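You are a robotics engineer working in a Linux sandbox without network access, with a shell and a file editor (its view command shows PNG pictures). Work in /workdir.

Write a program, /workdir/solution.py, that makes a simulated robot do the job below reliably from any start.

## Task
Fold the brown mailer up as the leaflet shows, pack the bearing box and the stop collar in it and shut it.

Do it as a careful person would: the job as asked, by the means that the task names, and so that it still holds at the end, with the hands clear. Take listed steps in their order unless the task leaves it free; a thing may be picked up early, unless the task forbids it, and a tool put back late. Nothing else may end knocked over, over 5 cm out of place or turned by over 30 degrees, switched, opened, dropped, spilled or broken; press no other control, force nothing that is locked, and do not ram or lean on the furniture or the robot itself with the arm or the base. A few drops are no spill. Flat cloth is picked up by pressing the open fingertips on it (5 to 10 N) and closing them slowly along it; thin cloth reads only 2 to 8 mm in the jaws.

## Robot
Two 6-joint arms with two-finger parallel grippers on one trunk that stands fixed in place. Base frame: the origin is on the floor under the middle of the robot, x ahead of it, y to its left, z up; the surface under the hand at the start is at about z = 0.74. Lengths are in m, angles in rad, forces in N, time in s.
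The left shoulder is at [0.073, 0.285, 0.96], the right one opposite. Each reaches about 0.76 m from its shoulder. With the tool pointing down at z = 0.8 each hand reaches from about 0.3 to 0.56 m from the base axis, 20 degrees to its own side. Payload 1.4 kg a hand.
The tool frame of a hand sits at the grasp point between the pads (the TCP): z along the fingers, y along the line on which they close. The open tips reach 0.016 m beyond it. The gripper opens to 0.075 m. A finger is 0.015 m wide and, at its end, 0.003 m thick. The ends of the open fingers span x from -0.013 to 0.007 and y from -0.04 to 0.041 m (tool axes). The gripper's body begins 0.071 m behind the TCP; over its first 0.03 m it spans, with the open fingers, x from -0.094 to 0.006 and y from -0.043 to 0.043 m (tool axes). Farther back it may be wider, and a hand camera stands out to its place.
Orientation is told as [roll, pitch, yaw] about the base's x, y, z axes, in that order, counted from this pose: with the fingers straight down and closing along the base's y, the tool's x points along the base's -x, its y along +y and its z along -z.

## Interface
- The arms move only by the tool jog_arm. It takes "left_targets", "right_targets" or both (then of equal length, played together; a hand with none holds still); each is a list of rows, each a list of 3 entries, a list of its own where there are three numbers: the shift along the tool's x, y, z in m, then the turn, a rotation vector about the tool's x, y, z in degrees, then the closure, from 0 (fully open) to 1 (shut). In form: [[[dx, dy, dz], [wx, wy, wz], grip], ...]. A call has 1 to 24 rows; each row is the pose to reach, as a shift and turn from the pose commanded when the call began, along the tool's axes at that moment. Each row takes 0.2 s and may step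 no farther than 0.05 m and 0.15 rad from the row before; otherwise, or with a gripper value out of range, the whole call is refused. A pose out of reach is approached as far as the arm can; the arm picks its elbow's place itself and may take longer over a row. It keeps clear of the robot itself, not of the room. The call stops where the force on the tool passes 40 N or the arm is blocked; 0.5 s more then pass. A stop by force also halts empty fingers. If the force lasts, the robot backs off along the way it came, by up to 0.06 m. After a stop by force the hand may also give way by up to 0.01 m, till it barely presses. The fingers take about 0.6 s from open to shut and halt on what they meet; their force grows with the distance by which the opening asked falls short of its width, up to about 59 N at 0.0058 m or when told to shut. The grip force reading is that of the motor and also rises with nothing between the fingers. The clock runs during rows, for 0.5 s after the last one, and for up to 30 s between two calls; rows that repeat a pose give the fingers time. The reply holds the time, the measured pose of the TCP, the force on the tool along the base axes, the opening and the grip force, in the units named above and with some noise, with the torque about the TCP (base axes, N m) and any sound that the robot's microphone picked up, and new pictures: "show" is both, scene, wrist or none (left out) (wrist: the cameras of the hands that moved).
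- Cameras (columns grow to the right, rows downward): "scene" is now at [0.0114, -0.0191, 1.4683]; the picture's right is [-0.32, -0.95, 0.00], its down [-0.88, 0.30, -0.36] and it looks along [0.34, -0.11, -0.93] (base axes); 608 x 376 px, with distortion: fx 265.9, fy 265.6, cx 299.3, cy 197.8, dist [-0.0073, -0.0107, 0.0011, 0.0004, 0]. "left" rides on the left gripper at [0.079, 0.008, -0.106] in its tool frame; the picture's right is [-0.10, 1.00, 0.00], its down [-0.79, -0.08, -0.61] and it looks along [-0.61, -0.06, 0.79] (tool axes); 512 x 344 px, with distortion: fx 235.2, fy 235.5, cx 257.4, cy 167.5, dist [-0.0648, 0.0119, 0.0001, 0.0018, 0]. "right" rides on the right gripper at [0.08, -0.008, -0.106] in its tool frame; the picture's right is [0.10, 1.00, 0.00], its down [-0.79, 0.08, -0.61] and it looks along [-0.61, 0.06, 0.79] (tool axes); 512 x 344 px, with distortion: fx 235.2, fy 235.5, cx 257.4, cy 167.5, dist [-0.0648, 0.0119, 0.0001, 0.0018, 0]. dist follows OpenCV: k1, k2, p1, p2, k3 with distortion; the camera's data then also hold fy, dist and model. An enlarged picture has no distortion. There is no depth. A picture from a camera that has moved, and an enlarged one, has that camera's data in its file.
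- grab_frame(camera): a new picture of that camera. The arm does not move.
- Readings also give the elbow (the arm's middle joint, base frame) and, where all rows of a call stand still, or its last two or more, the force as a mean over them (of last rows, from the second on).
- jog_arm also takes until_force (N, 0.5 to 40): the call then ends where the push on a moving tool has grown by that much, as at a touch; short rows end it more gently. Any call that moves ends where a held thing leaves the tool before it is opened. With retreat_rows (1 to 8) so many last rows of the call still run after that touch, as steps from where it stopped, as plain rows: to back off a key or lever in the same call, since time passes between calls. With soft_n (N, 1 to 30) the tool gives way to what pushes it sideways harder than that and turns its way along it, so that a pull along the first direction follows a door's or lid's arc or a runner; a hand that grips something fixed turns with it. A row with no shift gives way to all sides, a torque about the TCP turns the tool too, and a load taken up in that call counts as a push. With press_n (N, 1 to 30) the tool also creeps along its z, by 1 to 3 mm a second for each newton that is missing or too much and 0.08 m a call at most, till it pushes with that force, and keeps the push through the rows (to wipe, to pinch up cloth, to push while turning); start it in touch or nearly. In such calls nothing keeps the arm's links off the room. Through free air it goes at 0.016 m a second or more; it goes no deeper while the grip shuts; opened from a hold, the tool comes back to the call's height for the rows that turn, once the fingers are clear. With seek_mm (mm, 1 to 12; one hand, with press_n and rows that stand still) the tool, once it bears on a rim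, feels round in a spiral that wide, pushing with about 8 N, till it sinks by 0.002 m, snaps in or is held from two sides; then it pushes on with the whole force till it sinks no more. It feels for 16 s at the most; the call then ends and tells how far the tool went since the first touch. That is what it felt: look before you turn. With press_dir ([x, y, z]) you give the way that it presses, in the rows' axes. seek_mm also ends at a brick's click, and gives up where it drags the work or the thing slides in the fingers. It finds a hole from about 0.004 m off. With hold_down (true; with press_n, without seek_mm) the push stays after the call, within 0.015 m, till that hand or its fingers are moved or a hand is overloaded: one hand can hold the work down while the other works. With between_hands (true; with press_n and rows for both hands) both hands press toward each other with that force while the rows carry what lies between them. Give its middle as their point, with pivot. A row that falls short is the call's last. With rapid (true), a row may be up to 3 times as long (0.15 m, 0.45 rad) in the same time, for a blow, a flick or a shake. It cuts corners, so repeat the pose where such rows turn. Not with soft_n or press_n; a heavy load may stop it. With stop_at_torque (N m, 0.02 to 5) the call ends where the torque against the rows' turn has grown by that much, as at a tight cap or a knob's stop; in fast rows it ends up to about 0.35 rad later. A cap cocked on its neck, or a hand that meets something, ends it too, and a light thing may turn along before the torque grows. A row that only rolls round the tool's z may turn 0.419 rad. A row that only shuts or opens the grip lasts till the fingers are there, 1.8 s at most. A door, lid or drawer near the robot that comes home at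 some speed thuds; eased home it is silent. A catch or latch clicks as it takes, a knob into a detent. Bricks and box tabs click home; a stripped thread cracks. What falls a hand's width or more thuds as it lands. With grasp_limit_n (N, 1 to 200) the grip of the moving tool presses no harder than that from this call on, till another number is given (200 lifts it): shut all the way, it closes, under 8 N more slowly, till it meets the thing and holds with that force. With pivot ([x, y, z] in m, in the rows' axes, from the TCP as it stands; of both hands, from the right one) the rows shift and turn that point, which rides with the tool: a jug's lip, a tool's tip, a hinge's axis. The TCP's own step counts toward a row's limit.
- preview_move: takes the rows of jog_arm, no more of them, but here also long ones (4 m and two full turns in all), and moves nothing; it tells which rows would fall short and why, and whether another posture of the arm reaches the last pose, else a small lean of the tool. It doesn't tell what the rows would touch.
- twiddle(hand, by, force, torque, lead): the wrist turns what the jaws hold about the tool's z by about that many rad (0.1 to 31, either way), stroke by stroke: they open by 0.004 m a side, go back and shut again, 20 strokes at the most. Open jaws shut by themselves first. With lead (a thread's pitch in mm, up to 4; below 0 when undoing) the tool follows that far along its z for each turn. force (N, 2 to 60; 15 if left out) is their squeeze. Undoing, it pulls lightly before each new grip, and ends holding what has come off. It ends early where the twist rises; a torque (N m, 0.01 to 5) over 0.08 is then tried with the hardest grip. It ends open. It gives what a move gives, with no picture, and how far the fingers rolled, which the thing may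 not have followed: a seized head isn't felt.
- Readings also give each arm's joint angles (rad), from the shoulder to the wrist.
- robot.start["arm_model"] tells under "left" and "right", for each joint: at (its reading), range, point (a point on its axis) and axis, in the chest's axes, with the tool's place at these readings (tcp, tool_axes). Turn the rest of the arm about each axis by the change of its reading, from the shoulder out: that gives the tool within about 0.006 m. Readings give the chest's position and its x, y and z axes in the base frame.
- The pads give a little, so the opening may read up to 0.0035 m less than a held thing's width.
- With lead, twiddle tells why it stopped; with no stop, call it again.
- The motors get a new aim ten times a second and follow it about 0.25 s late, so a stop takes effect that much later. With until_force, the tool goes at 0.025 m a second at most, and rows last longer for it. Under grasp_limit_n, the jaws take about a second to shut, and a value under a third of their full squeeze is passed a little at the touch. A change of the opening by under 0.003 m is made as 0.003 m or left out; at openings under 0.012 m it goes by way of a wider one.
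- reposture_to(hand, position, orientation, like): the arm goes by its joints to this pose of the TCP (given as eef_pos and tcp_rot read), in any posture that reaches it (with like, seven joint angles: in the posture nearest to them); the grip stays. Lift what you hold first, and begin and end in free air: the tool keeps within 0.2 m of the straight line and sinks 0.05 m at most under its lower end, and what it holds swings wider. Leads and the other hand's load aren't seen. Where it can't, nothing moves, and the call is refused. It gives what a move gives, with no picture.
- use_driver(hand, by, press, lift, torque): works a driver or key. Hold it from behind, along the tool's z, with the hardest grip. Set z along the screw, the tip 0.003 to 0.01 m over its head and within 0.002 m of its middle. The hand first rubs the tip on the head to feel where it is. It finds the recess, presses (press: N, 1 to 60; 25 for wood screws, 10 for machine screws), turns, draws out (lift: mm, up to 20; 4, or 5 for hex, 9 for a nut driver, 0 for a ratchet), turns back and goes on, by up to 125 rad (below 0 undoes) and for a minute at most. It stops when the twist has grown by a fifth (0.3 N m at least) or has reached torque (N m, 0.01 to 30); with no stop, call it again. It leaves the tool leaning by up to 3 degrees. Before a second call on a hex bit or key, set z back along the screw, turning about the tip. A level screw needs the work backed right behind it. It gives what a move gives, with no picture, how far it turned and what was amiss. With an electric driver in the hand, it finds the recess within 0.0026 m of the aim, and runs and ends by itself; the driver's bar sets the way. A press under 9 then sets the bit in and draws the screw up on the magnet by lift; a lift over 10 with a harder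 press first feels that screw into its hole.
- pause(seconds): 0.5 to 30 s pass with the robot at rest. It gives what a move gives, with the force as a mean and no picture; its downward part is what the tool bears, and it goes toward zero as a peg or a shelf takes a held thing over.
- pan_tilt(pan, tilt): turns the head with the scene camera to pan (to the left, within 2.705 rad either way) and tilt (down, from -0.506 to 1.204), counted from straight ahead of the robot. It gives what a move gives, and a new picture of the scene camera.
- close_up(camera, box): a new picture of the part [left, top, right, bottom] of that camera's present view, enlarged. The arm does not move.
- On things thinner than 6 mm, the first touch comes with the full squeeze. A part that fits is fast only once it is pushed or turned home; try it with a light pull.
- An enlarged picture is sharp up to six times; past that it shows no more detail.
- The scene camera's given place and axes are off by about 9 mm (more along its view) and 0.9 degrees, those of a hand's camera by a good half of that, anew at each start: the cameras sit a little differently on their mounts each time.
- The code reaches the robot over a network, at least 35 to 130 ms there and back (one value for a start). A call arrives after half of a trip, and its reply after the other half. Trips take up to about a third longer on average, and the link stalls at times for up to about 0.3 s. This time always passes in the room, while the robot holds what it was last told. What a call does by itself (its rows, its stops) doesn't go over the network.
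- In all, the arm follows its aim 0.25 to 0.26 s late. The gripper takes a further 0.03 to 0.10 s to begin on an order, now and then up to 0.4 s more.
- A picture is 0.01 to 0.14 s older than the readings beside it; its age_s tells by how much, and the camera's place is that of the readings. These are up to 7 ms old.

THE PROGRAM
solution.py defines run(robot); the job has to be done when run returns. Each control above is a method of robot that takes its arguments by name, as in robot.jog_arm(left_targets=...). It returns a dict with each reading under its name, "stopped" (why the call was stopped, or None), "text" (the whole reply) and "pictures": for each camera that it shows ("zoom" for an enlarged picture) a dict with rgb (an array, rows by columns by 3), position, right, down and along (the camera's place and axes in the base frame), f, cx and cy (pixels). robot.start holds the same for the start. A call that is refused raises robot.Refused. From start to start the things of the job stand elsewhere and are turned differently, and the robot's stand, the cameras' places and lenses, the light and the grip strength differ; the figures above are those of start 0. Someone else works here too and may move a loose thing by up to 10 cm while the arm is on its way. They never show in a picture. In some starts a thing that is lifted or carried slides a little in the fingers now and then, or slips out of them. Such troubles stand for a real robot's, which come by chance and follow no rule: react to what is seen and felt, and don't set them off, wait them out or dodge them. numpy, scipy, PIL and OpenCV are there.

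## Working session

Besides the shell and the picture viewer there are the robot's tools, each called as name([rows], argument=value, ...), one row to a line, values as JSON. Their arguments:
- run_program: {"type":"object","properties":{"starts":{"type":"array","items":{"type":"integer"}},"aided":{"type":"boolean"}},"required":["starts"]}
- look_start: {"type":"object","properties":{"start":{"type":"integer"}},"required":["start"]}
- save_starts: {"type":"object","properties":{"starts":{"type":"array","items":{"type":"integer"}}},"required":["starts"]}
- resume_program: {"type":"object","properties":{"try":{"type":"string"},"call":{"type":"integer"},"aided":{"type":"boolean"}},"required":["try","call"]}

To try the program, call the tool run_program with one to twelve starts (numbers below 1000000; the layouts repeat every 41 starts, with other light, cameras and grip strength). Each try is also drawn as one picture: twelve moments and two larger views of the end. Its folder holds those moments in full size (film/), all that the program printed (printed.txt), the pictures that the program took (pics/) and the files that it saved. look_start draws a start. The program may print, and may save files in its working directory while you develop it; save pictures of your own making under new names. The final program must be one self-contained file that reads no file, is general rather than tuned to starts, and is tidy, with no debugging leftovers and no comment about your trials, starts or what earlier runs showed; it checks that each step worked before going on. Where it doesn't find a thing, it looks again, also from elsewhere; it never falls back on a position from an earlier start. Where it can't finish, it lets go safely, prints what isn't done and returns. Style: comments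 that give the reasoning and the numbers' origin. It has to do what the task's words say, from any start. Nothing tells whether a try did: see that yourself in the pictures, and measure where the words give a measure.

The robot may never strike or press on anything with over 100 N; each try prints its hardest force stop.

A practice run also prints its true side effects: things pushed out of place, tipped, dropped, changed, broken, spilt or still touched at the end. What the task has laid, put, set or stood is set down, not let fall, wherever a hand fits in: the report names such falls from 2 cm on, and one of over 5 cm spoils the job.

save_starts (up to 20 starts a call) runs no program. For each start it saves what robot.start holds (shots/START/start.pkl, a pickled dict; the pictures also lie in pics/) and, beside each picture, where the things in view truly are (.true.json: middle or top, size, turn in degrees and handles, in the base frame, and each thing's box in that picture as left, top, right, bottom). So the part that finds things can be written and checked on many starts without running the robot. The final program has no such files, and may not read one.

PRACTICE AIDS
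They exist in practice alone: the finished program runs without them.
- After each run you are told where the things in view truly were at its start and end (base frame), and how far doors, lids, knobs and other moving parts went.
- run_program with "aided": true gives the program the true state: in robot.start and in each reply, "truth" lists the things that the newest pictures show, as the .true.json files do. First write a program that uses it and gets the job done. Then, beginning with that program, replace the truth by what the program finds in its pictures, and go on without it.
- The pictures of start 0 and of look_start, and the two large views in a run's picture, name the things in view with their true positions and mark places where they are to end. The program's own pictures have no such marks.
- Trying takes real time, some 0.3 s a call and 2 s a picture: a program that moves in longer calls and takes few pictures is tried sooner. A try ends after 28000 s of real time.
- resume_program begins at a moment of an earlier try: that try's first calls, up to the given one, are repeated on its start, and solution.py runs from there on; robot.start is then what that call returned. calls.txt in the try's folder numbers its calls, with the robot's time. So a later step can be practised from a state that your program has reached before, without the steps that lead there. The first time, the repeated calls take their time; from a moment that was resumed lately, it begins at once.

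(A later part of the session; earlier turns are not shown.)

run_program(starts=[0,1,3,4,5,6,7,8,9,14], aided=true)

```text
start 0: the program ran to its end; ended at 416 s after 214 calls; force stops 0; side effects: none; picture: runs/074_start0/film.png
truly, at the start (base frame, m): brown mailer middle [0.36, -0.095, 0.741], turned -21.0 degrees; bearing box middle [0.224, 0.201, 0.749], turned -160.0 degrees; brown mailer inside top [0.361, -0.091, 0.743], turned -21.0 degrees; stop collar middle [0.279, -0.403, 0.748], turned -154.0 degrees; brown mailer left back ear middle [0.283, 0.027, 0.741], turned to 0.0 degrees (shut 90.0, open 0.0); brown mailer front wall middle [0.329, -0.177, 0.741], turned to 0.0 degrees (shut 90.0, open 0.0); brown mailer left outer wall middle [0.243, -0.051, 0.741], turned to -0.0 degrees (shut 90.0, open 0.0); brown mailer left wall top middle [0.21, -0.039, 0.741], turned to -0.0 degrees (shut 90.0, open 0.0); brown mailer left lid wing middle [0.323, 0.106, 0.741], turned to 0.0 degrees (shut 90.0, open 0.0); brown mailer left inner wall middle [0.178, -0.027, 0.741], turned to 0.0 degrees (shut 90.0, open 0.0); brown mailer back wall middle [0.391, -0.012, 0.741], turned to -0.0 degrees (shut 90.0, open 0.0); brown mailer right front ear middle [0.437, -0.217, 0.741], turned to -0.0 degrees (shut 90.0, open 0.0); brown mailer left front ear middle [0.222, -0.136, 0.741], turned to -0.0 degrees (shut 90.0, open 0.0); brown mailer lid middle [0.421, 0.068, 0.741], turned to -0.0 degrees (shut 90.0, open 0.0); brown mailer right outer wall middle [0.477, -0.139, 0.741], turned to -0.0 degrees (shut 90.0, open 0.0); brown mailer right wall top middle [0.509, -0.151, 0.741], turned to 0.0 degrees (shut 90.0, open 0.0)
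truly, at the end (base frame, m): brown mailer middle [0.394, -0.015, 0.742], turned -93.0 degrees; bearing box middle [0.308, 0.355, 0.749], turned 150.0 degrees; brown mailer inside top [0.398, -0.015, 0.743], turned -93.0 degrees; stop collar middle [0.279, -0.403, 0.748], turned -154.0 degrees; brown mailer right inner wall middle [0.384, -0.208, 0.742], turned to 0.3 degrees (shut 90.0, open 0.0); brown mailer left inner wall middle [0.403, 0.179, 0.741], turned to 0.3 degrees (shut 90.0, open 0.0); brown mailer right lid wing middle [0.479, -0.123, 0.854], turned to 20.0 degrees (shut 90.0, open 0.0); brown mailer left front ear middle [0.329, 0.098, 0.773], turned to -39.6 degrees (shut 90.0, open 0.0); brown mailer right wall top middle [0.386, -0.174, 0.742], turned to -0.3 degrees (shut 90.0, open 0.0); brown mailer left wall top middle [0.402, 0.145, 0.742], turned to -0.3 degrees (shut 90.0, open 0.0); brown mailer left lid wing middle [0.496, 0.086, 0.849], turned to 0.0 degrees (shut 90.0, open 0.0); brown mailer right front ear middle [0.318, -0.12, 0.773], turned to -39.6 degrees (shut 90.0, open 0.0); brown mailer left outer wall middle [0.4, 0.11, 0.742], turned to 0.0 degrees (shut 90.0, open 0.0); brown mailer right outer wall middle [0.388, -0.139, 0.742], turned to 0.0 degrees (shut 90.0, open 0.0); brown mailer right back ear middle [0.426, -0.111, 0.775], turned to 77.9 degrees (shut 90.0, open 0.0); brown mailer left back ear middle [0.435, 0.078, 0.775], turned to 78.4 degrees (shut 90.0, open 0.0)
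truly, parts that move: brown mailer left back ear turns from 90 (shut) to 0 (open) degrees: 0 at the start, -78.7 to 151.7 on the way, 78.4 at the end; brown mailer front wall turns from 90 (shut) to 0 (open) degrees: 0 at the start, 0 to 162 on the way, 94.3 at the end; brown mailer left outer wall turns from 90 (shut) to 0 (open) degrees: -0 at the start, -1.2 to 1.6 on the way, 0 at the end; brown mailer left wall top turns from 90 (shut) to 0 (open) degrees: -0 at the start, -0.6 to 0.3 on the way, -0.3 at the end; brown mailer left lid wing turns from 90 (shut) to 0 (open) degrees: 0 at the start, 0 to 0 on the way, 0 at the end; brown mailer left inner wall turns from 90 (shut) to 0 (open) degrees: 0 at the start, 0 to 0.7 on the way, 0.3 at the end; brown mailer back wall turns from 90 (shut) to 0 (open) degrees: -0 at the start, -0 to 162.5 on the way, 81.5 at the end; brown mailer right front ear turns from 90 (shut) to 0 (open) degrees: -0 at the start, -72.6 to -0 on the way, -39.6 at the end

start 1: the program ran to its end; ended at 212 s after 108 calls; force stops 0; side effects: spares mailer is still touched; picture: runs/074_start1/film.png
truly, at the start (base frame, m): brown mailer middle [0.28, -0.018, 0.741], turned -105.0 degrees; bearing box middle [0.327, 0.3, 0.749], turned 162.0 degrees; brown mailer inside top [0.284, -0.019, 0.743], turned -105.0 degrees; stop collar middle [0.461, -0.359, 0.748], turned 2.0 degrees; brown mailer left wall top middle [0.322, 0.137, 0.741], turned to 0.0 degrees (shut 90.0, open 0.0); brown mailer left outer wall middle [0.313, 0.103, 0.741], turned to -0.0 degrees (shut 90.0, open 0.0); brown mailer left inner wall middle [0.331, 0.17, 0.741], turned to 0.0 degrees (shut 90.0, open 0.0); brown mailer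 left front ear middle [0.227, 0.116, 0.741], turned to -0.0 degrees (shut 90.0, open 0.0); brown mailer left back ear middle [0.394, 0.07, 0.741], turned to 0.0 degrees (shut 90.0, open 0.0); brown mailer front wall middle [0.195, 0.005, 0.741], turned to 0.0 degrees (shut 90.0, open 0.0); brown mailer back wall middle [0.365, -0.041, 0.741], turned to -0.0 degrees (shut 90.0, open 0.0); brown mailer left lid wing middle [0.476, 0.038, 0.741], turned to 0.0 degrees (shut 90.0, open 0.0); brown mailer lid middle [0.448, -0.064, 0.741], turned to -0.0 degrees (shut 90.0, open 0.0); brown mailer right outer wall middle [0.247, -0.138, 0.741], turned to -0.0 degrees (shut 90.0, open 0.0); brown mailer right front ear middle [0.166, -0.106, 0.741], turned to -0.0 degrees (shut 90.0, open 0.0); brown mailer right back ear middle [0.333, -0.151, 0.741], turned to 0.0 degrees (shut 90.0, open 0.0)
truly, at the end (base frame, m): brown mailer middle [0.481, 0.092, 0.741], turned -74.0 degrees; bearing box middle [0.325, 0.36, 0.749], turned 180.0 degrees; brown mailer inside top [0.485, 0.093, 0.743], turned -74.0 degrees; brown mailer right outer wall middle [0.516, -0.028, 0.742], turned to 0.5 degrees (shut 90.0, open 0.0); brown mailer right back ear middle [0.589, 0.004, 0.762], turned to 0.5 degrees (shut 90.0, open 0.0); brown mailer right wall top middle [0.526, -0.062, 0.742], turned to 0.0 degrees (shut 90.0, open 0.0); brown mailer right front ear middle [0.431, -0.043, 0.748], turned to 0.0 degrees (shut 90.0, open 0.0); brown mailer back wall middle [0.558, 0.114, 0.762], turned to 41.4 degrees (shut 90.0, open 0.0); brown mailer front wall middle [0.397, 0.067, 0.748], turned to 12.7 degrees (shut 90.0, open 0.0); brown mailer left front ear middle [0.366, 0.178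, 0.748], turned to 0.0 degrees (shut 90.0, open 0.0); brown mailer right inner wall middle [0.536, -0.094, 0.742], turned to -0.1 degrees (shut 90.0, open 0.0); brown mailer right lid wing middle [0.65, 0.032, 0.819], turned to 0.0 degrees (shut 90.0, open 0.0); brown mailer left outer wall middle [0.445, 0.212, 0.742], turned to 0.0 degrees (shut 90.0, open 0.0); brown mailer lid middle [0.62, 0.133, 0.819], turned to -0.6 degrees (shut 90.0, open 0.0); brown mailer left wall top middle [0.435, 0.245, 0.742], turned to -0.0 degrees (shut 90.0, open 0.0); brown mailer left back ear middle [0.524, 0.224, 0.762], turned to 0.3 degrees (shut 90.0, open 0.0)
truly, parts that move: brown mailer left wall top turns from 90 (shut) to 0 (open) degrees: 0 at the start, 0 to 0 on the way, -0 at the end; brown mailer left outer wall turns from 90 (shut) to 0 (open) degrees: -0 at the start, -0 to 0.1 on the way, 0 at the end; brown mailer left inner wall turns from 90 (shut) to 0 (open) degrees: 0 at the start, 0 to 0 on the way, -0 at the end; brown mailer left front ear turns from 90 (shut) to 0 (open) degrees: -0 at the start, -0.1 to -0 on the way, 0 at the end; brown mailer left back ear turns from 90 (shut) to 0 (open) degrees: 0 at the start, 0 to 0.3 on the way, 0.3 at the end; brown mailer front wall turns from 90 (shut) to 0 (open) degrees: 0 at the start, 0 to 35.4 on the way, 12.7 at the end; brown mailer back wall turns from 90 (shut) to 0 (open) degrees: -0 at the start, -0.1 to 102.9 on the way, 41.4 at the end; brown mailer left lid wing turns from 90 (shut) to 0 (open) degrees: 0 at the start, 0 to 47.2 on the way, 20.7 at the end

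start 3: the program ran to its end; ended at 420 s after 223 calls; force stops 0; side effects: none; picture: runs/074_start3/film.png
truly, at the start (base frame, m): brown mailer middle [0.406, 0.012, 0.741], turned -102.0 degrees; bearing box middle [0.53, 0.283, 0.749], turned -60.0 degrees; brown mailer inside top [0.41, 0.011, 0.743], turned -102.0 degrees; stop collar middle [0.351, -0.25, 0.748], turned -42.0 degrees; brown mailer right front ear middle [0.298, -0.082, 0.741], turned to -0.0 degrees (shut 90.0, open 0.0); brown mailer left front ear middle [0.345, 0.143, 0.741], turned to -0.0 degrees (shut 90.0, open 0.0); brown mailer right wall top middle [0.373, -0.144, 0.741], turned to 0.0 degrees (shut 90.0, open 0.0); brown mailer right outer wall middle [0.38, -0.11, 0.741], turned to -0.0 degrees (shut 90.0, open 0.0); brown mailer front wall middle [0.32, 0.03, 0.741], turned to 0.0 degrees (shut 90.0, open 0.0); brown mailer right inner wall middle [0.366, -0.178, 0.741], turned to 0.0 degrees (shut 90.0, open 0.0); brown mailer left outer wall middle [0.432, 0.135, 0.741], turned to -0.0 degrees (shut 90.0, open 0.0); brown mailer left wall top middle [0.439, 0.169, 0.741], turned to 0.0 degrees (shut 90.0, open 0.0); brown mailer right back ear middle [0.467, -0.118, 0.741], turned to 0.0 degrees (shut 90.0, open 0.0); brown mailer left inner wall middle [0.446, 0.202, 0.741], turned to 0.0 degrees (shut 90.0, open 0.0); brown mailer left back ear middle [0.515, 0.107, 0.741], turned to 0.0 degrees (shut 90.0, open 0.0); brown mailer back wall middle [0.492, -0.006, 0.741], turned to -0.0 degrees (shut 90.0, open 0.0)
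truly, at the end (base frame, m): brown mailer middle [0.409, -0.001, 0.742], turned -96.0 degrees; bearing box middle [0.548, 0.307, 0.749], turned -90.0 degrees; brown mailer inside top [0.413, -0.002, 0.743], turned -96.0 degrees; stop collar middle [0.323, -0.374, 0.748], turned -43.0 degrees; brown mailer right inner wall middle [0.389, -0.194, 0.742], turned to 0.2 degrees (shut 90.0, open 0.0); brown mailer left inner wall middle [0.43, 0.192, 0.742], turned to 0.3 degrees (shut 90.0, open 0.0); brown mailer left front ear middle [0.351, 0.115, 0.773], turned to -40.7 degrees (shut 90.0, open 0.0); brown mailer right lid wing middle [0.49, -0.114, 0.853], turned to 19.1 degrees (shut 90.0, open 0.0); brown mailer right wall top middle [0.393, -0.16, 0.742], turned to -0.2 degrees (shut 90.0, open 0.0); brown mailer left wall top middle [0.426, 0.158, 0.742], turned to -0.3 degrees (shut 90.0, open 0.0); brown mailer right front ear middle [0.328, -0.102, 0.773], turned to -40.7 degrees (shut 90.0, open 0.0); brown mailer right outer wall middle [0.396, -0.125, 0.742], turned to 0.0 degrees (shut 90.0, open 0.0); brown mailer left outer wall middle [0.423, 0.123, 0.742], turned to 0.0 degrees (shut 90.0, open 0.0); brown mailer left lid wing middle [0.518, 0.093, 0.848], turned to 0.1 degrees (shut 90.0, open 0.0); brown mailer right back ear middle [0.436, -0.1, 0.775], turned to 77.8 degrees (shut 90.0, open 0.0); brown mailer left back ear middle [0.456, 0.09, 0.775], turned to 78.1 degrees (shut 90.0, open 0.0)
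truly, parts that move: brown mailer right front ear turns from 90 (shut) to 0 (open) degrees: -0 at the start, -74.7 to -0 on the way, -40.7 at the end; brown mailer left front ear turns from 90 (shut) to 0 (open) degrees: -0 at the start, -74.7 to -0 on the way, -40.7 at the end; brown mailer right wall top turns from 90 (shut) to 0 (open) degrees: 0 at the start, -0.2 to 0.3 on the way, -0.2 at the end; brown mailer right outer wall turns from 90 (shut) to 0 (open) degrees: -0 at the start, -0.5 to 0.3 on the way, 0 at the end; brown mailer front wall turns from 90 (shut) to 0 (open) degrees: 0 at the start, 0 to 162.3 on the way, 94.9 at the end; brown mailer right inner wall turns from 90 (shut) to 0 (open) degrees: 0 at the start, 0 to 0.3 on the way, 0.2 at the end; brown mailer left outer wall turns from 90 (shut) to 0 (open) degrees: -0 at the start, -0.8 to 1.6 on the way, 0 at the end; brown mailer left wall top turns from 90 (shut) to 0 (open) degrees: 0 at the start, -0.6 to 0.1 on the way, -0.3 at the end

start 4: the program ran to its end; ended at 474 s after 226 calls; force stops 0; side effects: none; picture: runs/074_start4/film.png
truly, at the start (base frame, m): brown mailer middle [0.382, -0.137, 0.741], turned 38.0 degrees; bearing box middle [0.399, 0.26, 0.749], turned 148.0 degrees; brown mailer inside top [0.38, -0.134, 0.743], turned 38.0 degrees; stop collar middle [0.259, -0.421, 0.748], turned -137.0 degrees; brown mailer lid middle [0.276, 0.001, 0.741], turned to -0.0 degrees (shut 90.0, open 0.0); brown mailer tuck flap middle [0.225, 0.067, 0.741], turned to -0.0 degrees (shut 90.0, open 0.0); brown mailer right lid wing middle [0.359, 0.066, 0.741], turned to 0.0 degrees (shut 90.0, open 0.0); brown mailer back wall middle [0.328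, -0.067, 0.741], turned to -0.0 degrees (shut 90.0, open 0.0); brown mailer left lid wing middle [0.192, -0.063, 0.741], turned to 0.0 degrees (shut 90.0, open 0.0); brown mailer left outer wall middle [0.284, -0.213, 0.741], turned to -0.0 degrees (shut 90.0, open 0.0); brown mailer left front ear middle [0.344, -0.276, 0.741], turned to -0.0 degrees (shut 90.0, open 0.0); brown mailer left wall top middle [0.256, -0.234, 0.741], turned to 0.0 degrees (shut 90.0, open 0.0); brown mailer right back ear middle [0.42, 0.002, 0.741], turned to 0.0 degrees (shut 90.0, open 0.0); brown mailer left inner wall middle [0.229, -0.255, 0.741], turned to 0.0 degrees (shut 90.0, open 0.0); brown mailer front wall middle [0.436, -0.206, 0.741], turned to 0.0 degrees (shut 90.0, open 0.0); brown mailer left back ear middle [0.238, -0.138, 0.741], turned to 0.0 degrees (shut 90.0, open 0.0)
truly, at the end (base frame, m): brown mailer middle [0.407, -0.001, 0.742], turned -90.0 degrees; bearing box middle [0.319, 0.379, 0.749], turned -180.0 degrees; brown mailer inside top [0.411, -0.002, 0.743], turned -90.0 degrees; stop collar middle [0.259, -0.421, 0.748], turned -137.0 degrees; brown mailer left inner wall middle [0.408, 0.193, 0.742], turned to 0.2 degrees (shut 90.0, open 0.0); brown mailer right inner wall middle [0.406, -0.196, 0.742], turned to 0.3 degrees (shut 90.0, open 0.0); brown mailer right lid wing middle [0.487, -0.106, 0.856], turned to 18.3 degrees (shut 90.0, open 0.0); brown mailer left front ear middle [0.337, 0.108, 0.773], turned to -41.0 degrees (shut 90.0, open 0.0); brown mailer left wall top middle [0.408, 0.158, 0.742], turned to -0.2 degrees (shut 90.0, open 0.0); brown mailer left lid wing middle [0.494, 0.103, 0.853], turned to 0.1 degrees (shut 90.0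, open 0.0); brown mailer right wall top middle [0.406, -0.161, 0.742], turned to -0.3 degrees (shut 90.0, open 0.0); brown mailer right front ear middle [0.336, -0.11, 0.773], turned to -41.0 degrees (shut 90.0, open 0.0); brown mailer left outer wall middle [0.408, 0.124, 0.742], turned to 0.0 degrees (shut 90.0, open 0.0); brown mailer right outer wall middle [0.406, -0.126, 0.742], turned to 0.0 degrees (shut 90.0, open 0.0); brown mailer left back ear middle [0.441, 0.093, 0.773], turned to 79.1 degrees (shut 90.0, open 0.0); brown mailer right back ear middle [0.44, -0.097, 0.773], turned to 77.8 degrees (shut 90.0, open 0.0)
truly, parts that move: brown mailer lid turns from 90 (shut) to 0 (open) degrees: -0 at the start, -62.4 to 6.7 on the way, -26.3 at the end; brown mailer tuck flap turns from 90 (shut) to 0 (open) degrees: -0 at the start, -10.5 to 0.1 on the way, -1.4 at the end; brown mailer right lid wing turns from 90 (shut) to 0 (open) degrees: 0 at the start, 0 to 46.5 on the way, 18.3 at the end; brown mailer back wall turns from 90 (shut) to 0 (open) degrees: -0 at the start, -0 to 162.4 on the way, 87.1 at the end; brown mailer left lid wing turns from 90 (shut) to 0 (open) degrees: 0 at the start, 0 to 0.2 on the way, 0.1 at the end; brown mailer left outer wall turns from 90 (shut) to 0 (open) degrees: -0 at the start, -1.9 to 1.6 on the way, 0 at the end; brown mailer left front ear turns from 90 (shut) to 0 (open) degrees: -0 at the start, -76.2 to -0 on the way, -41 at the end; brown mailer left wall top turns from 90 (shut) to 0 (open) degrees: 0 at the start, -0.4 to 0.8 on the way, -0.2 at the end

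start 5: the program ran to its end; ended at 73 s after 45 calls; force stops 0; side effects: none; picture: runs/074_start5/film.png
truly, at the start (base frame, m): brown mailer middle [0.248, 0.018, 0.741], turned -114.0 degrees; bearing box middle [0.2, 0.354, 0.749], turned -53.0 degrees; brown mailer inside top [0.252, 0.016, 0.743], turned -114.0 degrees; stop collar middle [0.353, -0.4, 0.748], turned 164.0 degrees; brown mailer left outer wall middle [0.3, 0.132, 0.741], turned to -0.0 degrees (shut 90.0, open 0.0); brown mailer left wall top middle [0.314, 0.164, 0.741], turned to 0.0 degrees (shut 90.0, open 0.0); brown mailer left back ear middle [0.374, 0.087, 0.741], turned to 0.0 degrees (shut 90.0, open 0.0); brown mailer left inner wall middle [0.328, 0.195, 0.741], turned to 0.0 degrees (shut 90.0, open 0.0); brown mailer left front ear middle [0.217, 0.159, 0.741], turned to -0.0 degrees (shut 90.0, open 0.0); brown mailer back wall middle [0.328, -0.019, 0.741], turned to -0.0 degrees (shut 90.0, open 0.0); brown mailer left lid wing middle [0.451, 0.041, 0.741], turned to 0.0 degrees (shut 90.0, open 0.0); brown mailer front wall middle [0.168, 0.054, 0.741], turned to 0.0 degrees (shut 90.0, open 0.0); brown mailer lid middle [0.407, -0.054, 0.741], turned to -0.0 degrees (shut 90.0, open 0.0); brown mailer right back ear middle [0.279, -0.123, 0.741], turned to 0.0 degrees (shut 90.0, open 0.0); brown mailer right outer wall middle [0.196, -0.096, 0.741], turned to -0.0 degrees (shut 90.0, open 0.0); brown mailer tuck flap middle [0.482, -0.089, 0.741], turned to -0.0 degrees (shut 90.0, open 0.0)
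truly, at the end (base frame, m): brown mailer middle [0.248, 0.018, 0.741], turned -114.0 degrees; bearing box middle [0.2, 0.354, 0.749], turned -53.0 degrees; brown mailer inside top [0.252, 0.016, 0.743], turned -114.0 degrees; stop collar middle [0.353, -0.4, 0.748], turned 164.0 degrees; brown mailer left inner wall middle [0.328, 0.195, 0.741], turned to 0.0 degrees (shut 90.0, open 0.0); brown mailer right lid wing middle [0.363, -0.15, 0.741], turned to 0.0 degrees (shut 90.0, open 0.0); brown mailer left wall top middle [0.314, 0.164, 0.741], turned to 0.0 degrees (shut 90.0, open 0.0); brown mailer right back ear middle [0.279, -0.123, 0.741], turned to 0.0 degrees (shut 90.0, open 0.0); brown mailer left outer wall middle [0.3, 0.132, 0.741], turned to -0.0 degrees (shut 90.0, open 0.0); brown mailer left front ear middle [0.217, 0.159, 0.741], turned to -0.0 degrees (shut 90.0, open 0.0); brown mailer right inner wall middle [0.167, -0.159, 0.741], turned to 0.0 degrees (shut 90.0, open 0.0); brown mailer right wall top middle [0.182, -0.127, 0.741], turned to 0.0 degrees (shut 90.0, open 0.0); brown mailer left back ear middle [0.374, 0.087, 0.741], turned to 0.0 degrees (shut 90.0, open 0.0); brown mailer lid middle [0.407, -0.054, 0.741], turned to -0.0 degrees (shut 90.0, open 0.0); brown mailer tuck flap middle [0.482, -0.089, 0.741], turned to -0.0 degrees (shut 90.0, open 0.0); brown mailer right outer wall middle [0.196, -0.096, 0.741], turned to -0.0 degrees (shut 90.0, open 0.0)
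truly, parts that move: brown mailer left outer wall turns from 90 (shut) to 0 (open) degrees: -0 at the start, -0 to -0 on the way, -0 at the end; brown mailer left wall top turns from 90 (shut) to 0 (open) degrees: 0 at the start, 0 to 0 on the way, 0 at the end; brown mailer left back ear turns from 90 (shut) to 0 (open) degrees: 0 at the start, 0 to 0 on the way, 0 at the end; brown mailer left inner wall turns from 90 (shut) to 0 (open) degrees: 0 at the start, 0 to 0 on the way, 0 at the end; brown mailer left front ear turns from 90 (shut) to 0 (open) degrees: -0 at the start, -0 to -0 on the way, -0 at the end; brown mailer back wall turns from 90 (shut) to 0 (open) degrees: -0 at the start, -0 to -0 on the way, -0 at the end; brown mailer left lid wing turns from 90 (shut) to 0 (open) degrees: 0 at the start, 0 to 0 on the way, 0 at the end; brown mailer front wall turns from 90 (shut) to 0 (open) degrees: 0 at the start, 0 to 0 on the way, 0 at the end

start 6: the program ran to its end; ended at 552 s after 299 calls; force stops 0; side effects: none; picture: runs/074_start6/film.png
truly, at the start (base frame, m): brown mailer middle [0.464, -0.056, 0.741], turned -77.0 degrees; bearing box middle [0.56, 0.208, 0.749], turned 81.0 degrees; brown mailer inside top [0.468, -0.055, 0.743], turned -77.0 degrees; stop collar middle [0.616, -0.388, 0.748], turned -83.0 degrees; brown mailer front wall middle [0.379, -0.077, 0.741], turned to 0.0 degrees (shut 90.0, open 0.0); brown mailer right front ear middle [0.406, -0.188, 0.741], turned to -0.0 degrees (shut 90.0, open 0.0); brown mailer right outer wall middle [0.493, -0.178, 0.741], turned to -0.0 degrees (shut 90.0, open 0.0); brown mailer left front ear middle [0.353, 0.036, 0.741], turned to -0.0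 degrees (shut 90.0, open 0.0); brown mailer right wall top middle [0.501, -0.212, 0.741], turned to 0.0 degrees (shut 90.0, open 0.0); brown mailer right inner wall middle [0.509, -0.245, 0.741], turned to 0.0 degrees (shut 90.0, open 0.0); brown mailer left outer wall middle [0.435, 0.065, 0.741], turned to -0.0 degrees (shut 90.0, open 0.0); brown mailer left inner wall middle [0.419, 0.133, 0.741], turned to 0.0 degrees (shut 90.0, open 0.0); brown mailer right back ear middle [0.575, -0.148, 0.741], turned to 0.0 degrees (shut 90.0, open 0.0); brown mailer back wall middle [0.55, -0.036, 0.741], turned to -0.0 degrees (shut 90.0, open 0.0); brown mailer left wall top middle [0.427, 0.099, 0.741], turned to 0.0 degrees (shut 90.0, open 0.0); brown mailer left back ear middle [0.522, 0.076, 0.741], turned to 0.0 degrees (shut 90.0, open 0.0)
truly, at the end (base frame, m): brown mailer middle [0.443, -0.042, 0.741], turned -93.0 degrees; bearing box middle [0.528, 0.386, 0.749], turned 91.0 degrees; brown mailer inside top [0.447, -0.042, 0.743], turned -93.0 degrees; stop collar middle [0.52, -0.472, 0.748], turned -82.0 degrees; brown mailer right inner wall middle [0.433, -0.235, 0.742], turned to 0.2 degrees (shut 90.0, open 0.0); brown mailer left wall top middle [0.451, 0.091, 0.794], turned to 42.0 degrees (shut 90.0, open 0.0); brown mailer left inner wall middle [0.449, 0.062, 0.809], turned to 65.7 degrees (shut 90.0, open 0.0); brown mailer right wall top middle [0.435, -0.201, 0.742], turned to -0.3 degrees (shut 90.0, open 0.0); brown mailer right lid wing middle [0.516, -0.15, 0.857], turned to 18.1 degrees (shut 90.0, open 0.0); brown mailer right front ear middle [0.405, -0.133, 0.773], turned to 81.3 degrees (shut 90.0, open 0.0); brown mailer left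 front ear middle [0.415, 0.052, 0.773], turned to 86.1 degrees (shut 90.0, open 0.0); brown mailer left outer wall middle [0.45, 0.071, 0.766], turned to 51.3 degrees (shut 90.0, open 0.0); brown mailer right outer wall middle [0.437, -0.166, 0.742], turned to 0.0 degrees (shut 90.0, open 0.0); brown mailer left lid wing middle [0.534, 0.059, 0.854], turned to 0.0 degrees (shut 90.0, open 0.0); brown mailer right back ear middle [0.472, -0.137, 0.773], turned to 80.3 degrees (shut 90.0, open 0.0); brown mailer left back ear middle [0.482, 0.049, 0.773], turned to 84.2 degrees (shut 90.0, open 0.0)
truly, parts that move: brown mailer front wall turns from 90 (shut) to 0 (open) degrees: 0 at the start, 0 to 162.2 on the way, 87.2 at the end; brown mailer right front ear turns from 90 (shut) to 0 (open) degrees: -0 at the start, -73.7 to 157.4 on the way, 81.3 at the end; brown mailer right outer wall turns from 90 (shut) to 0 (open) degrees: -0 at the start, -1.4 to 0.6 on the way, 0 at the end; brown mailer left front ear turns from 90 (shut) to 0 (open) degrees: -0 at the start, -73.7 to 166 on the way, 86.1 at the end; brown mailer right wall top turns from 90 (shut) to 0 (open) degrees: 0 at the start, -0.3 to 1.2 on the way, -0.3 at the end; brown mailer right inner wall turns from 90 (shut) to 0 (open) degrees: 0 at the start, -0.2 to 0.5 on the way, 0.2 at the end; brown mailer left outer wall turns from 90 (shut) to 0 (open) degrees: -0 at the start, -2.4 to 90.4 on the way, 51.3 at the end; brown mailer left inner wall turns from 90 (shut) to 0 (open) degrees: 0 at the start, 0 to 111 on the way, 65.7 at the end

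start 7: the program ran to its end; ended at 437 s after 222 calls; force stops 0; side effects: none; picture: runs/074_start7/film.png
truly, at the start (base frame, m): brown mailer middle [0.308, -0.181, 0.741], turned -106.0 degrees; bearing box middle [0.233, 0.237, 0.749], turned 11.0 degrees; brown mailer inside top [0.312, -0.182, 0.743], turned -106.0 degrees; stop collar middle [0.466, -0.489, 0.748], turned 48.0 degrees; brown mailer right inner wall middle [0.253, -0.367, 0.741], turned to 0.0 degrees (shut 90.0, open 0.0); brown mailer right wall top middle [0.263, -0.335, 0.741], turned to 0.0 degrees (shut 90.0, open 0.0); brown mailer right back ear middle [0.359, -0.316, 0.741], turned to 0.0 degrees (shut 90.0, open 0.0); brown mailer right outer wall middle [0.273, -0.301, 0.741], turned to -0.0 degrees (shut 90.0, open 0.0); brown mailer right lid wing middle [0.446, -0.331, 0.741], turned to 0.0 degrees (shut 90.0, open 0.0); brown mailer right front ear middle [0.193, -0.267, 0.741], turned to -0.0 degrees (shut 90.0, open 0.0); brown mailer back wall middle [0.393, -0.206, 0.741], turned to -0.0 degrees (shut 90.0, open 0.0); brown mailer lid middle [0.476, -0.23, 0.741], turned to -0.0 degrees (shut 90.0, open 0.0); brown mailer tuck flap middle [0.555, -0.254, 0.741], turned to -0.0 degrees (shut 90.0, open 0.0); brown mailer front wall middle [0.224, -0.156, 0.741], turned to 0.0 degrees (shut 90.0, open 0.0); brown mailer left inner wall middle [0.363, 0.005, 0.741], turned to 0.0 degrees (shut 90.0, open 0.0); brown mailer left lid wing middle [0.506, -0.13, 0.741], turned to 0.0 degrees (shut 90.0, open 0.0)
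truly, at the end (base frame, m): brown mailer middle [0.387, 0.015, 0.742], turned -87.0 degrees; bearing box middle [0.299, 0.415, 0.749], turned -29.0 degrees; brown mailer inside top [0.391, 0.015, 0.743], turned -87.0 degrees; stop collar middle [0.466, -0.489, 0.748], turned 48.0 degrees; brown mailer left inner wall middle [0.378, 0.209, 0.742], turned to 0.3 degrees (shut 90.0, open 0.0); brown mailer right inner wall middle [0.397, -0.179, 0.741], turned to 0.2 degrees (shut 90.0, open 0.0); brown mailer left lid wing middle [0.466, 0.123, 0.856], turned to 18.6 degrees (shut 90.0, open 0.0); brown mailer right front ear middle [0.323, -0.098, 0.773], turned to -38.3 degrees (shut 90.0, open 0.0); brown mailer left wall top middle [0.38, 0.174, 0.742], turned to -0.3 degrees (shut 90.0, open 0.0); brown mailer right wall top middle [0.395, -0.145, 0.742], turned to -0.2 degrees (shut 90.0, open 0.0); brown mailer right lid wing middle [0.483, -0.086, 0.852], turned to 0.0 degrees (shut 90.0, open 0.0); brown mailer left front ear middle [0.312, 0.121, 0.773], turned to -38.3 degrees (shut 90.0, open 0.0); brown mailer right outer wall middle [0.393, -0.11, 0.742], turned to 0.0 degrees (shut 90.0, open 0.0); brown mailer left outer wall middle [0.381, 0.14, 0.742], turned to 0.0 degrees (shut 90.0, open 0.0); brown mailer left back ear middle [0.418, 0.111, 0.774], turned to 79.1 degrees (shut 90.0, open 0.0); brown mailer right back ear middle [0.427, -0.079, 0.774], turned to 77.5 degrees (shut 90.0, open 0.0)
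truly, parts that move: brown mailer right inner wall turns from 90 (shut) to 0 (open) degrees: 0 at the start, 0 to 1.3 on the way, 0.2 at the end; brown mailer right wall top turns from 90 (shut) to 0 (open) degrees: 0 at the start, -0.5 to 1 on the way, -0.2 at the end; brown mailer right back ear turns from 90 (shut) to 0 (open) degrees: 0 at the start, -78.5 to 150.3 on the way, 77.5 at the end; brown mailer right outer wall turns from 90 (shut) to 0 (open) degrees: -0 at the start, -2.6 to 1.5 on the way, 0 at the end; brown mailer right lid wing turns from 90 (shut) to 0 (open) degrees: 0 at the start, 0 to 0 on the way, 0 at the end; brown mailer right front ear turns from 90 (shut) to 0 (open) degrees: -0 at the start, -73.1 to 0.3 on the way, -38.3 at the end; brown mailer back wall turns from 90 (shut) to 0 (open) degrees: -0 at the start, -0.1 to 162.4 on the way, 84.2 at the end; brown mailer lid turns from 90 (shut) to 0 (open) degrees: -0 at the start, -58.7 to 6.8 on the way, -24.4 at the end

start 8: the program ran to its end; ended at 425 s after 216 calls; force stops 0; side effects: none; picture: runs/074_start8/film.png
truly, at the start (base frame, m): brown mailer middle [0.38, -0.196, 0.741], turned -69.0 degrees; bearing box middle [0.391, 0.217, 0.749], turned 128.0 degrees; brown mailer inside top [0.384, -0.194, 0.743], turned -69.0 degrees; stop collar middle [0.55, -0.389, 0.748], turned 141.0 degrees; brown mailer right front ear middle [0.34, -0.334, 0.741], turned to -0.0 degrees (shut 90.0, open 0.0); brown mailer right inner wall middle [0.449, -0.377, 0.741], turned to 0.0 degrees (shut 90.0, open 0.0); brown mailer right wall top middle [0.437, -0.345, 0.741], turned to 0.0 degrees (shut 90.0, open 0.0); brown mailer right outer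 wall middle [0.424, -0.313, 0.741], turned to -0.0 degrees (shut 90.0, open 0.0); brown mailer front wall middle [0.298, -0.227, 0.741], turned to 0.0 degrees (shut 90.0, open 0.0)
truly, at the end (base frame, m): brown mailer middle [0.447, -0.05, 0.742], turned -91.0 degrees; bearing box middle [0.38, 0.319, 0.749], turned 89.0 degrees; brown mailer inside top [0.451, -0.05, 0.743], turned -91.0 degrees; stop collar middle [0.5, -0.511, 0.748], turned 127.0 degrees; brown mailer left inner wall middle [0.449, 0.144, 0.742], turned to 0.2 degrees (shut 90.0, open 0.0); brown mailer right inner wall middle [0.445, -0.244, 0.742], turned to 0.4 degrees (shut 90.0, open 0.0); brown mailer right front ear middle [0.376, -0.159, 0.773], turned to -39.2 degrees (shut 90.0, open 0.0); brown mailer left front ear middle [0.379, 0.06, 0.773], turned to -39.2 degrees (shut 90.0, open 0.0); brown mailer left wall top middle [0.449, 0.11, 0.742], turned to -0.1 degrees (shut 90.0, open 0.0); brown mailer right wall top middle [0.445, -0.21, 0.742], turned to -0.5 degrees (shut 90.0, open 0.0); brown mailer left outer wall middle [0.449, 0.075, 0.742], turned to 0.0 degrees (shut 90.0, open 0.0); brown mailer right outer wall middle [0.446, -0.175, 0.742], turned to 0.0 degrees (shut 90.0, open 0.0); brown mailer left lid wing middle [0.566, 0.054, 0.839], turned to 0.0 degrees (shut 90.0, open 0.0); brown mailer left back ear middle [0.491, 0.039, 0.778], turned to 91.1 degrees (shut 90.0, open 0.0); brown mailer right back ear middle [0.49, -0.146, 0.778], turned to 78.5 degrees (shut 90.0, open 0.0); brown mailer right lid wing middle [0.558, -0.156, 0.845], turned to 19.3 degrees (shut 90.0, open 0.0)
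truly, parts that move: brown mailer right front ear turns from 90 (shut) to 0 (open) degrees: -0 at the start, -72.9 to -0 on the way, -39.2 at the end; brown mailer right inner wall turns from 90 (shut) to 0 (open) degrees: 0 at the start, -0.4 to 0.5 on the way, 0.4 at the end; brown mailer right wall top turns from 90 (shut) to 0 (open) degrees: 0 at the start, -0.5 to 0.3 on the way, -0.5 at the end; brown mailer right outer wall turns from 90 (shut) to 0 (open) degrees: -0 at the start, -0.6 to 0.6 on the way, 0 at the end; brown mailer front wall turns from 90 (shut) to 0 (open) degrees: 0 at the start, 0 to 161.7 on the way, 94.6 at the end; brown mailer left outer wall turns from 90 (shut) to 0 (open) degrees: -0 at the start, -2.2 to 2.1 on the way, 0 at the end; brown mailer left back ear turns from 90 (shut) to 0 (open) degrees: 0 at the start, -78.8 to 172 on the way, 91.1 at the end; brown mailer left wall top turns from 90 (shut) to 0 (open) degrees: 0 at the start, -0.4 to 1.2 on the way, -0.1 at the end

start 9: the program ran to its end; ended at 447 s after 232 calls; force stops 0; side effects: none; picture: runs/074_start9/film.png
truly, at the start (base frame, m): brown mailer middle [0.342, 0.016, 0.741], turned -96.0 degrees; bearing box middle [0.442, 0.244, 0.749], turned -58.0 degrees; brown mailer inside top [0.346, 0.015, 0.743], turned -96.0 degrees; stop collar middle [0.455, -0.201, 0.748], turned -100.0 degrees; brown mailer right inner wall middle [0.323, -0.177, 0.741], turned to 0.0 degrees (shut 90.0, open 0.0); brown mailer right wall top middle [0.326, -0.143, 0.741], turned to 0.0 degrees (shut 90.0, open 0.0); brown mailer right outer wall middle [0.329, -0.109, 0.741], turned to -0.0 degrees (shut 90.0, open 0.0); brown mailer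 right back ear middle [0.417, -0.107, 0.741], turned to 0.0 degrees (shut 90.0, open 0.0); brown mailer right front ear middle [0.244, -0.09, 0.741], turned to -0.0 degrees (shut 90.0, open 0.0); brown mailer right lid wing middle [0.505, -0.106, 0.741], turned to 0.0 degrees (shut 90.0, open 0.0); brown mailer back wall middle [0.429, 0.007, 0.741], turned to -0.0 degrees (shut 90.0, open 0.0); brown mailer front wall middle [0.254, 0.024, 0.741], turned to 0.0 degrees (shut 90.0, open 0.0); brown mailer lid middle [0.515, -0.001, 0.741], turned to -0.0 degrees (shut 90.0, open 0.0); brown mailer tuck flap middle [0.598, -0.009, 0.741], turned to -0.0 degrees (shut 90.0, open 0.0); brown mailer left inner wall middle [0.36, 0.209, 0.741], turned to 0.0 degrees (shut 90.0, open 0.0); brown mailer left back ear middle [0.439, 0.122, 0.741], turned to 0.0 degrees (shut 90.0, open 0.0)
truly, at the end (base frame, m): brown mailer middle [0.435, -0.078, 0.742], turned -96.0 degrees; bearing box middle [0.546, 0.361, 0.749], turned -150.0 degrees; brown mailer inside top [0.439, -0.078, 0.743], turned -96.0 degrees; stop collar middle [0.346, -0.419, 0.748], turned -101.0 degrees; brown mailer right inner wall middle [0.415, -0.271, 0.742], turned to 0.2 degrees (shut 90.0, open 0.0); brown mailer left front ear middle [0.377, 0.039, 0.773], turned to -36.2 degrees (shut 90.0, open 0.0); brown mailer left inner wall middle [0.455, 0.115, 0.741], turned to 0.3 degrees (shut 90.0, open 0.0); brown mailer right lid wing middle [0.51, -0.191, 0.855], turned to 17.8 degrees (shut 90.0, open 0.0); brown mailer right wall top middle [0.418, -0.237, 0.742], turned to -0.3 degrees (shut 90.0, open 0.0); brown mailer right front ear middle [0.355, -0.18, 0.773], turned to -36.2 degrees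 (shut 90.0, open 0.0); brown mailer left wall top middle [0.452, 0.081, 0.742], turned to -0.3 degrees (shut 90.0, open 0.0); brown mailer right outer wall middle [0.422, -0.202, 0.742], turned to 0.0 degrees (shut 90.0, open 0.0); brown mailer left lid wing middle [0.538, 0.017, 0.851], turned to 0.0 degrees (shut 90.0, open 0.0); brown mailer left outer wall middle [0.448, 0.046, 0.742], turned to 0.0 degrees (shut 90.0, open 0.0); brown mailer right back ear middle [0.461, -0.175, 0.774], turned to 80.1 degrees (shut 90.0, open 0.0); brown mailer left back ear middle [0.48, 0.013, 0.774], turned to 77.8 degrees (shut 90.0, open 0.0)
truly, parts that move: brown mailer right inner wall turns from 90 (shut) to 0 (open) degrees: 0 at the start, -0.1 to 0.3 on the way, 0.2 at the end; brown mailer right wall top turns from 90 (shut) to 0 (open) degrees: 0 at the start, -0.3 to 0.4 on the way, -0.3 at the end; brown mailer right outer wall turns from 90 (shut) to 0 (open) degrees: -0 at the start, -0.7 to 0.5 on the way, 0 at the end; brown mailer right back ear turns from 90 (shut) to 0 (open) degrees: 0 at the start, -78.7 to 155.4 on the way, 80.1 at the end; brown mailer right front ear turns from 90 (shut) to 0 (open) degrees: -0 at the start, -69.8 to 0.2 on the way, -36.2 at the end; brown mailer right lid wing turns from 90 (shut) to 0 (open) degrees: 0 at the start, 0 to 47.3 on the way, 17.8 at the end; brown mailer back wall turns from 90 (shut) to 0 (open) degrees: -0 at the start, -0 to 162.4 on the way, 83.1 at the end; brown mailer front wall turns from 90 (shut) to 0 (open) degrees: 0 at the start, 0 to 159.3 on the way, 93.7 at the end

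start 14: the program ran to its end; ended at 540 s after 274 calls; force stops 0; side effects: none; picture: runs/074_start14/film.png
truly, at the start (base frame, m): brown mailer middle [0.541, -0.015, 0.741], turned 137.0 degrees; bearing box middle [0.402, 0.22, 0.749], turned -139.0 degrees; brown mailer inside top [0.539, -0.018, 0.743], turned 137.0 degrees; stop collar middle [0.383, -0.338, 0.748], turned 79.0 degrees; brown mailer tuck flap middle [0.366, -0.203, 0.741], turned to -0.0 degrees (shut 90.0, open 0.0); brown mailer right inner wall middle [0.399, 0.117, 0.741], turned to 0.0 degrees (shut 90.0, open 0.0); brown mailer right wall top middle [0.424, 0.094, 0.741], turned to 0.0 degrees (shut 90.0, open 0.0); brown mailer left lid wing middle [0.499, -0.215, 0.741], turned to 0.0 degrees (shut 90.0, open 0.0)
truly, at the end (base frame, m): brown mailer middle [0.39, -0.006, 0.742], turned -91.0 degrees; bearing box middle [0.392, 0.406, 0.749], turned -179.0 degrees; brown mailer inside top [0.394, -0.006, 0.743], turned -91.0 degrees; stop collar middle [0.388, -0.494, 0.748], turned 79.0 degrees; brown mailer left inner wall middle [0.392, 0.188, 0.741], turned to 0.2 degrees (shut 90.0, open 0.0); brown mailer right inner wall middle [0.388, -0.2, 0.742], turned to 0.2 degrees (shut 90.0, open 0.0); brown mailer right lid wing middle [0.482, -0.111, 0.852], turned to 18.4 degrees (shut 90.0, open 0.0); brown mailer left wall top middle [0.391, 0.154, 0.742], turned to -0.2 degrees (shut 90.0, open 0.0); brown mailer left front ear middle [0.321, 0.104, 0.773], turned to -40.1 degrees (shut 90.0, open 0.0); brown mailer right wall top middle [0.388, -0.166, 0.742], turned to -0.3 degrees (shut 90.0, open 0.0); brown mailer left lid wing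 middle [0.49, 0.099, 0.848], turned to 0.0 degrees (shut 90.0, open 0.0); brown mailer right front ear middle [0.319, -0.114, 0.773], turned to -40.1 degrees (shut 90.0, open 0.0); brown mailer left outer wall middle [0.391, 0.119, 0.742], turned to 0.0 degrees (shut 90.0, open 0.0); brown mailer right outer wall middle [0.389, -0.131, 0.742], turned to 0.0 degrees (shut 90.0, open 0.0); brown mailer left back ear middle [0.427, 0.089, 0.775], turned to 78.7 degrees (shut 90.0, open 0.0); brown mailer right back ear middle [0.425, -0.099, 0.775], turned to 82.1 degrees (shut 90.0, open 0.0)
truly, parts that move: brown mailer tuck flap turns from 90 (shut) to 0 (open) degrees: -0 at the start, -9.1 to 0.1 on the way, -1.4 at the end; brown mailer right inner wall turns from 90 (shut) to 0 (open) degrees: 0 at the start, 0 to 0.4 on the way, 0.2 at the end; brown mailer right wall top turns from 90 (shut) to 0 (open) degrees: 0 at the start, -0.3 to 0.9 on the way, -0.3 at the end; brown mailer left lid wing turns from 90 (shut) to 0 (open) degrees: 0 at the start, 0 to 0 on the way, 0 at the end; brown mailer right lid wing turns from 90 (shut) to 0 (open) degrees: 0 at the start, 0 to 46.7 on the way, 18.4 at the end; brown mailer right back ear turns from 90 (shut) to 0 (open) degrees: 0 at the start, -77.9 to 160.1 on the way, 82.1 at the end; brown mailer lid turns from 90 (shut) to 0 (open) degrees: -0 at the start, -64.8 to 6.8 on the way, -28.7 at the end; brown mailer back wall turns from 90 (shut) to 0 (open) degrees: -0 at the start, -0 to 162.2 on the way, 81.5 at the end
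```

```bash
cd /workdir
W=170 ./sm 074 2; for s in 0 8; do Y='^(DONE|locate)' ./sm 074 30 | sed -n "/start$s /,/==.*start[^$s]/p" | cut -c1-190 | head -22; done
```

```text
== 074_start0 done=6 missed=1 notdone=1 214 415.9 s pa
NOT DONE ('ear_in', 'right', 'front') {'right front ear': -39, 'front': 91, 'back': 82} | LBE=78 LFE=-40 RBE=78 RFE=-40 RLW=20 M[394, -15, 742] -93.0
a_geom.Failed: dev stop
== 074_start1 done=1 missed=1 notdone=0 108 212.3 s pa
REACH 108 right -18.4 [30 72 14 87 -28 -75]
a_geom.Failed: reach
== 074_start3 done=6 missed=1 notdone=1 223 420.4 s pa
NOT DONE ('ear_in', 'right', 'front') {'right front ear': -41, 'front': 94, 'back': 84} | LBE=78 LFE=-41 RBE=78 RFE=-41 RLW=19 M[409, -1, 742] -96.0
a_geom.Failed: dev stop
== 074_start4 done=6 missed=1 notdone=1 226 474.0 s pa
NOT DONE ('ear_in', 'right', 'front') {'right front ear': -40, 'front': 92, 'back': 88} | LBE=79 LFE=-41 RBE=78 RFE=-41 RLW=18 M[407, -1, 742] -90.0
a_geom.Failed: dev stop
== 074_start5 done=0 missed=0 notdone=0 45 73.3 s pan_
a_geom.Failed: the bearing box cannot be found
== 074_start6 done=8 missed=0 notdone=1 299 551.5 s pa
NOT DONE ('side_wall', 'left') {'left outer': 51, 'lid': -24} | LBE=84 LFE=86 LIW=66 LOW=51 LWT=42 RBE=80 RFE=81 RLW=18 M[443, -42, 741] -93.0
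a_geom.Failed: dev stop
== 074_start7 done=6 missed=1 notdone=1 222 437.1 s pa
NOT DONE ('ear_in', 'left', 'front') {'left front ear': -38, 'front': 90, 'back': 85} | LBE=79 LFE=-38 LLW=19 RBE=78 RFE=-38 M[387, 15, 742] -87.0
a_geom.Failed: dev stop
== 074_start8 done=5 missed=0 notdone=1 216 424.5 s pa
NOT DONE ('ear_in', 'left', 'back') {'left back ear': 93, 'front': 91, 'back': 73} | LBE=91 LFE=-39 RBE=78 RFE=-39 RLW=19 M[447, -50, 742] -91.0
a_geom.Failed: dev stop
== 074_start9 done=6 missed=1 notdone=1 232 447.3 s pa
NOT DONE ('ear_in', 'right', 'front') {'right front ear': -36, 'front': 90, 'back': 84} | LBE=78 LFE=-36 RBE=80 RFE=-36 RLW=18 M[435, -78, 742] -96.0
a_geom.Failed: dev stop
== 074_start14 done=6 missed=1 notdone=1 274 540.1 s pa
NOT DONE ('ear_in', 'right', 'front') {'right front ear': -39, 'front': 91, 'back': 82} | LBE=79 LFE=-40 RBE=82 RFE=-40 RLW=18 M[390, -6, 742] -91.0
a_geom.Failed: dev stop
28.07:50
== 074_start0 done=6 missed=1 notdone=1 214 415.9 s pa
locate () [355.5 -94.7 -20.3] moved [-0.1 0 0] 190 0.95 iou 0.983 | M[360, -95, 741] -21.0
locate () [355.6 -94.7 -20.3] moved [0.1 -0 -0] 189 0.94 iou 0.983 | M[360, -95, 741] -21.0
locate () [319.8 -29.4 -96.5] moved [-0.2 0.6 -2.5] 161 0.78 iou 0.987 | M[324, -29, 742] -97.0
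locate ('back',) [328.7 -32.6 -92.4 55.1] moved [8.9 -3.3 4] 188 0.9 iou 0.91 | RLW=22 M[333, -33, 741] -93.0
DONE ('lift_back', 'right') {'back': 55} | RLW=22 M[333, -33, 741] -93.0
locate () [464.9 -9.4 -102.9] moved [4.9 5.6 3.1] 203 0.82 iou 0.879 | RLW=21 M[470, -10, 742] -103.0
locate ('front', 'back') [463.9 -8.3 -102.8 32.6 40.6] moved [-1 1.1 0.1] 225 0.89 iou 0.879 | FW=33 RLW=21 M[469, -10, 741] -103.0
DONE ('lift_front', 'right') {'front': 33, 'back': 41} | FW=33 RLW=21 M[469, -10, 741] -103.0
locate ('back', 'lid', 'front') [456.2 -10.6 -104.2 95 -23.2 31.5] moved [-7.7 -2.2 -1.4] 214 0.85 iou 0.863 | RBE=-45 RLW=20 TF=-1 M[461, -11, 742] -105.0
DONE ('fold_back', 'right') {'back': 95, 'lid': -23, 'front': 32} | RBE=-45 RLW=20 TF=-1 M[461, -11, 742] -105.0
locate ('front', 'back', 'lid') [457.3 -11.2 -103.8 91 95.2 -24.2] moved [1.1 -0.6 0.4] 245 0.89 iou 0.869 | LFE=-40 RBE=-45 RFE=-40 RLW=20 TF=-1 M[462, -12, 742] -104.0
DONE ('fold_front', 'right') {'front': 91, 'back': 95, 'lid': -24} | LFE=-40 RBE=-45 RFE=-40 RLW=20 TF=-1 M[462, -12, 742] -104.0
locate ('right back ear', 'front', 'back') [456.1 -10.9 -104.1 77.5 90.6 87.7] moved [-1.2 0.3 -0.3] 251 0.91 iou 0.872 | FW=95 LFE=-40 RBE=78 RFE=-40 RLW=20 RWT=1 M[461, -12, 742] -104.0
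DONE ('ear_in', 'right', 'back') {'right back ear': 77, 'front': 91, 'back': 88} | FW=95 LFE=-40 RBE=78 RFE=-40 RLW=20 RWT=1 M[461, -12, 742] -104.0
locate () [388.8 -14.1 -92.5] moved [-1.2 0.9 -0.5] 212 0.76 iou 0.902 | LBE=-45 LFE=-40 RBE=78 RFE=-40 RLW=20 M[393, -15, 741] -93.0
locate ('left back ear', 'front', 'back') [389.4 -13.8 -92.7 80.3 92.3 81.6] moved [0.6 0.3 -0.2] 254 0.93 iou 0.92 | LBE=78 LFE=-40 RBE=78 RFE=-40 RLW=20 M[394, -14, 742] -93.0
DONE ('ear_in', 'left', 'back') {'left back ear': 80, 'front': 92, 'back': 82} | LBE=78 LFE=-40 RBE=78 RFE=-40 RLW=20 M[394, -14, 742] -93.0
locate ('right front ear', 'front', 'back') [389.1 -14 -92.6 -38.9 91.1 81.6] moved [-0.2 -0.2 0.1] 256 0.93 iou 0.92 | LBE=78 LFE=-40 RBE=78 RFE=-40 RLW=20 M[394, -15, 742] -93.0
== 074_start1 done=1 missed=1 notdone=0 108 212.3 s pa
== 074_start8 done=5 missed=0 notdone=1 216 424.5 s pa
locate () [376 -185 -68.7] moved [0.1 -0.1 -0] 234 0.96 iou 0.967 | M[380, -196, 741] -69.0
locate () [376 -185 -68.7] moved [0 -0 0] 233 0.95 iou 0.968 | M[380, -196, 741] -69.0
locate () [344.3 -115.2 -105.4] moved [-15.7 4.8 0.6] 215 0.94 iou 0.98 | LBE=1 M[349, -125, 742] -106.0
locate ('back',) [342.4 -113.8 -104.7 52.7] moved [-1.9 1.4 0.7] 199 0.88 iou 0.912 | LBE=1 RLW=21 TF=-1 M[347, -124, 741] -105.0
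DONE ('lift_back', 'right') {'back': 53} | LBE=1 RLW=21 TF=-1 M[347, -124, 741] -105.0
locate () [465 -41.9 -95.8] moved [15 3.1 0.2] 181 0.71 iou 0.901 | LBE=1 RLW=21 M[471, -53, 742] -96.0
locate ('front', 'back') [467.9 -41.6 -95.2 33.2 39.8] moved [2.8 0.4 0.6] 236 0.93 iou 0.892 | FW=34 LBE=1 RLW=21 M[473, -53, 741] -96.0
DONE ('lift_front', 'right') {'front': 33, 'back': 40} | FW=34 LBE=1 RLW=21 M[473, -53, 741] -96.0
locate () [455.2 -38.6 -96.2] moved [5.2 6.4 -0.2] 230 0.91 iou 0.895 | FW=34 LBE=1 RLW=21 M[461, -49, 741] -97.0
locate ('back', 'lid', 'front') [452.6 -42 -94.3 97 -27.8 32] moved [-2.6 -3.4 1.9] 207 0.82 iou 0.903 | LBE=-45 RBE=-45 RLW=19 M[458, -53, 742] -95.0
DONE ('fold_back', 'right') {'back': 97, 'lid': -28, 'front': 32} | LBE=-45 RBE=-45 RLW=19 M[458, -53, 742] -95.0
locate ('front', 'back', 'lid') [455.4 -43.9 -94.1 90.4 96.7 -28] moved [2.8 -2 0.3] 234 0.84 iou 0.916 | LBE=-45 LFE=-39 RBE=-45 RFE=-39 RLW=19 M[461, -55, 742] -95.0
DONE ('fold_front', 'right') {'front': 90, 'back': 97, 'lid': -28} | LBE=-45 LFE=-39 RBE=-45 RFE=-39 RLW=19 M[461, -55, 742] -95.0
locate ('right back ear', 'front', 'back') [455.7 -44.4 -94.2 78.3 90.5 88.9] moved [0.4 -0.5 -0.1] 245 0.88 iou 0.916 | LBE=-45 LFE=-39 RBE=79 RFE=-39 RLW=19 M[461, -55, 741] -95.0
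DONE ('ear_in', 'right', 'back') {'right back ear': 78, 'front': 90, 'back': 89} | LBE=-45 LFE=-39 RBE=79 RFE=-39 RLW=19 M[461, -55, 741] -95.0
locate ('left back ear', 'front', 'back') [441.2 -39.5 -90.1 92.9 90.6 73.2] moved [-14.5 4.9 4] 259 0.92 iou 0.891 | LBE=91 LFE=-39 RBE=78 RFE=-39 RLW=19 M[447, -50, 742] -91.0
== 074_start9 done=6 missed=1 notdone=1 232 447.3 s pa
```

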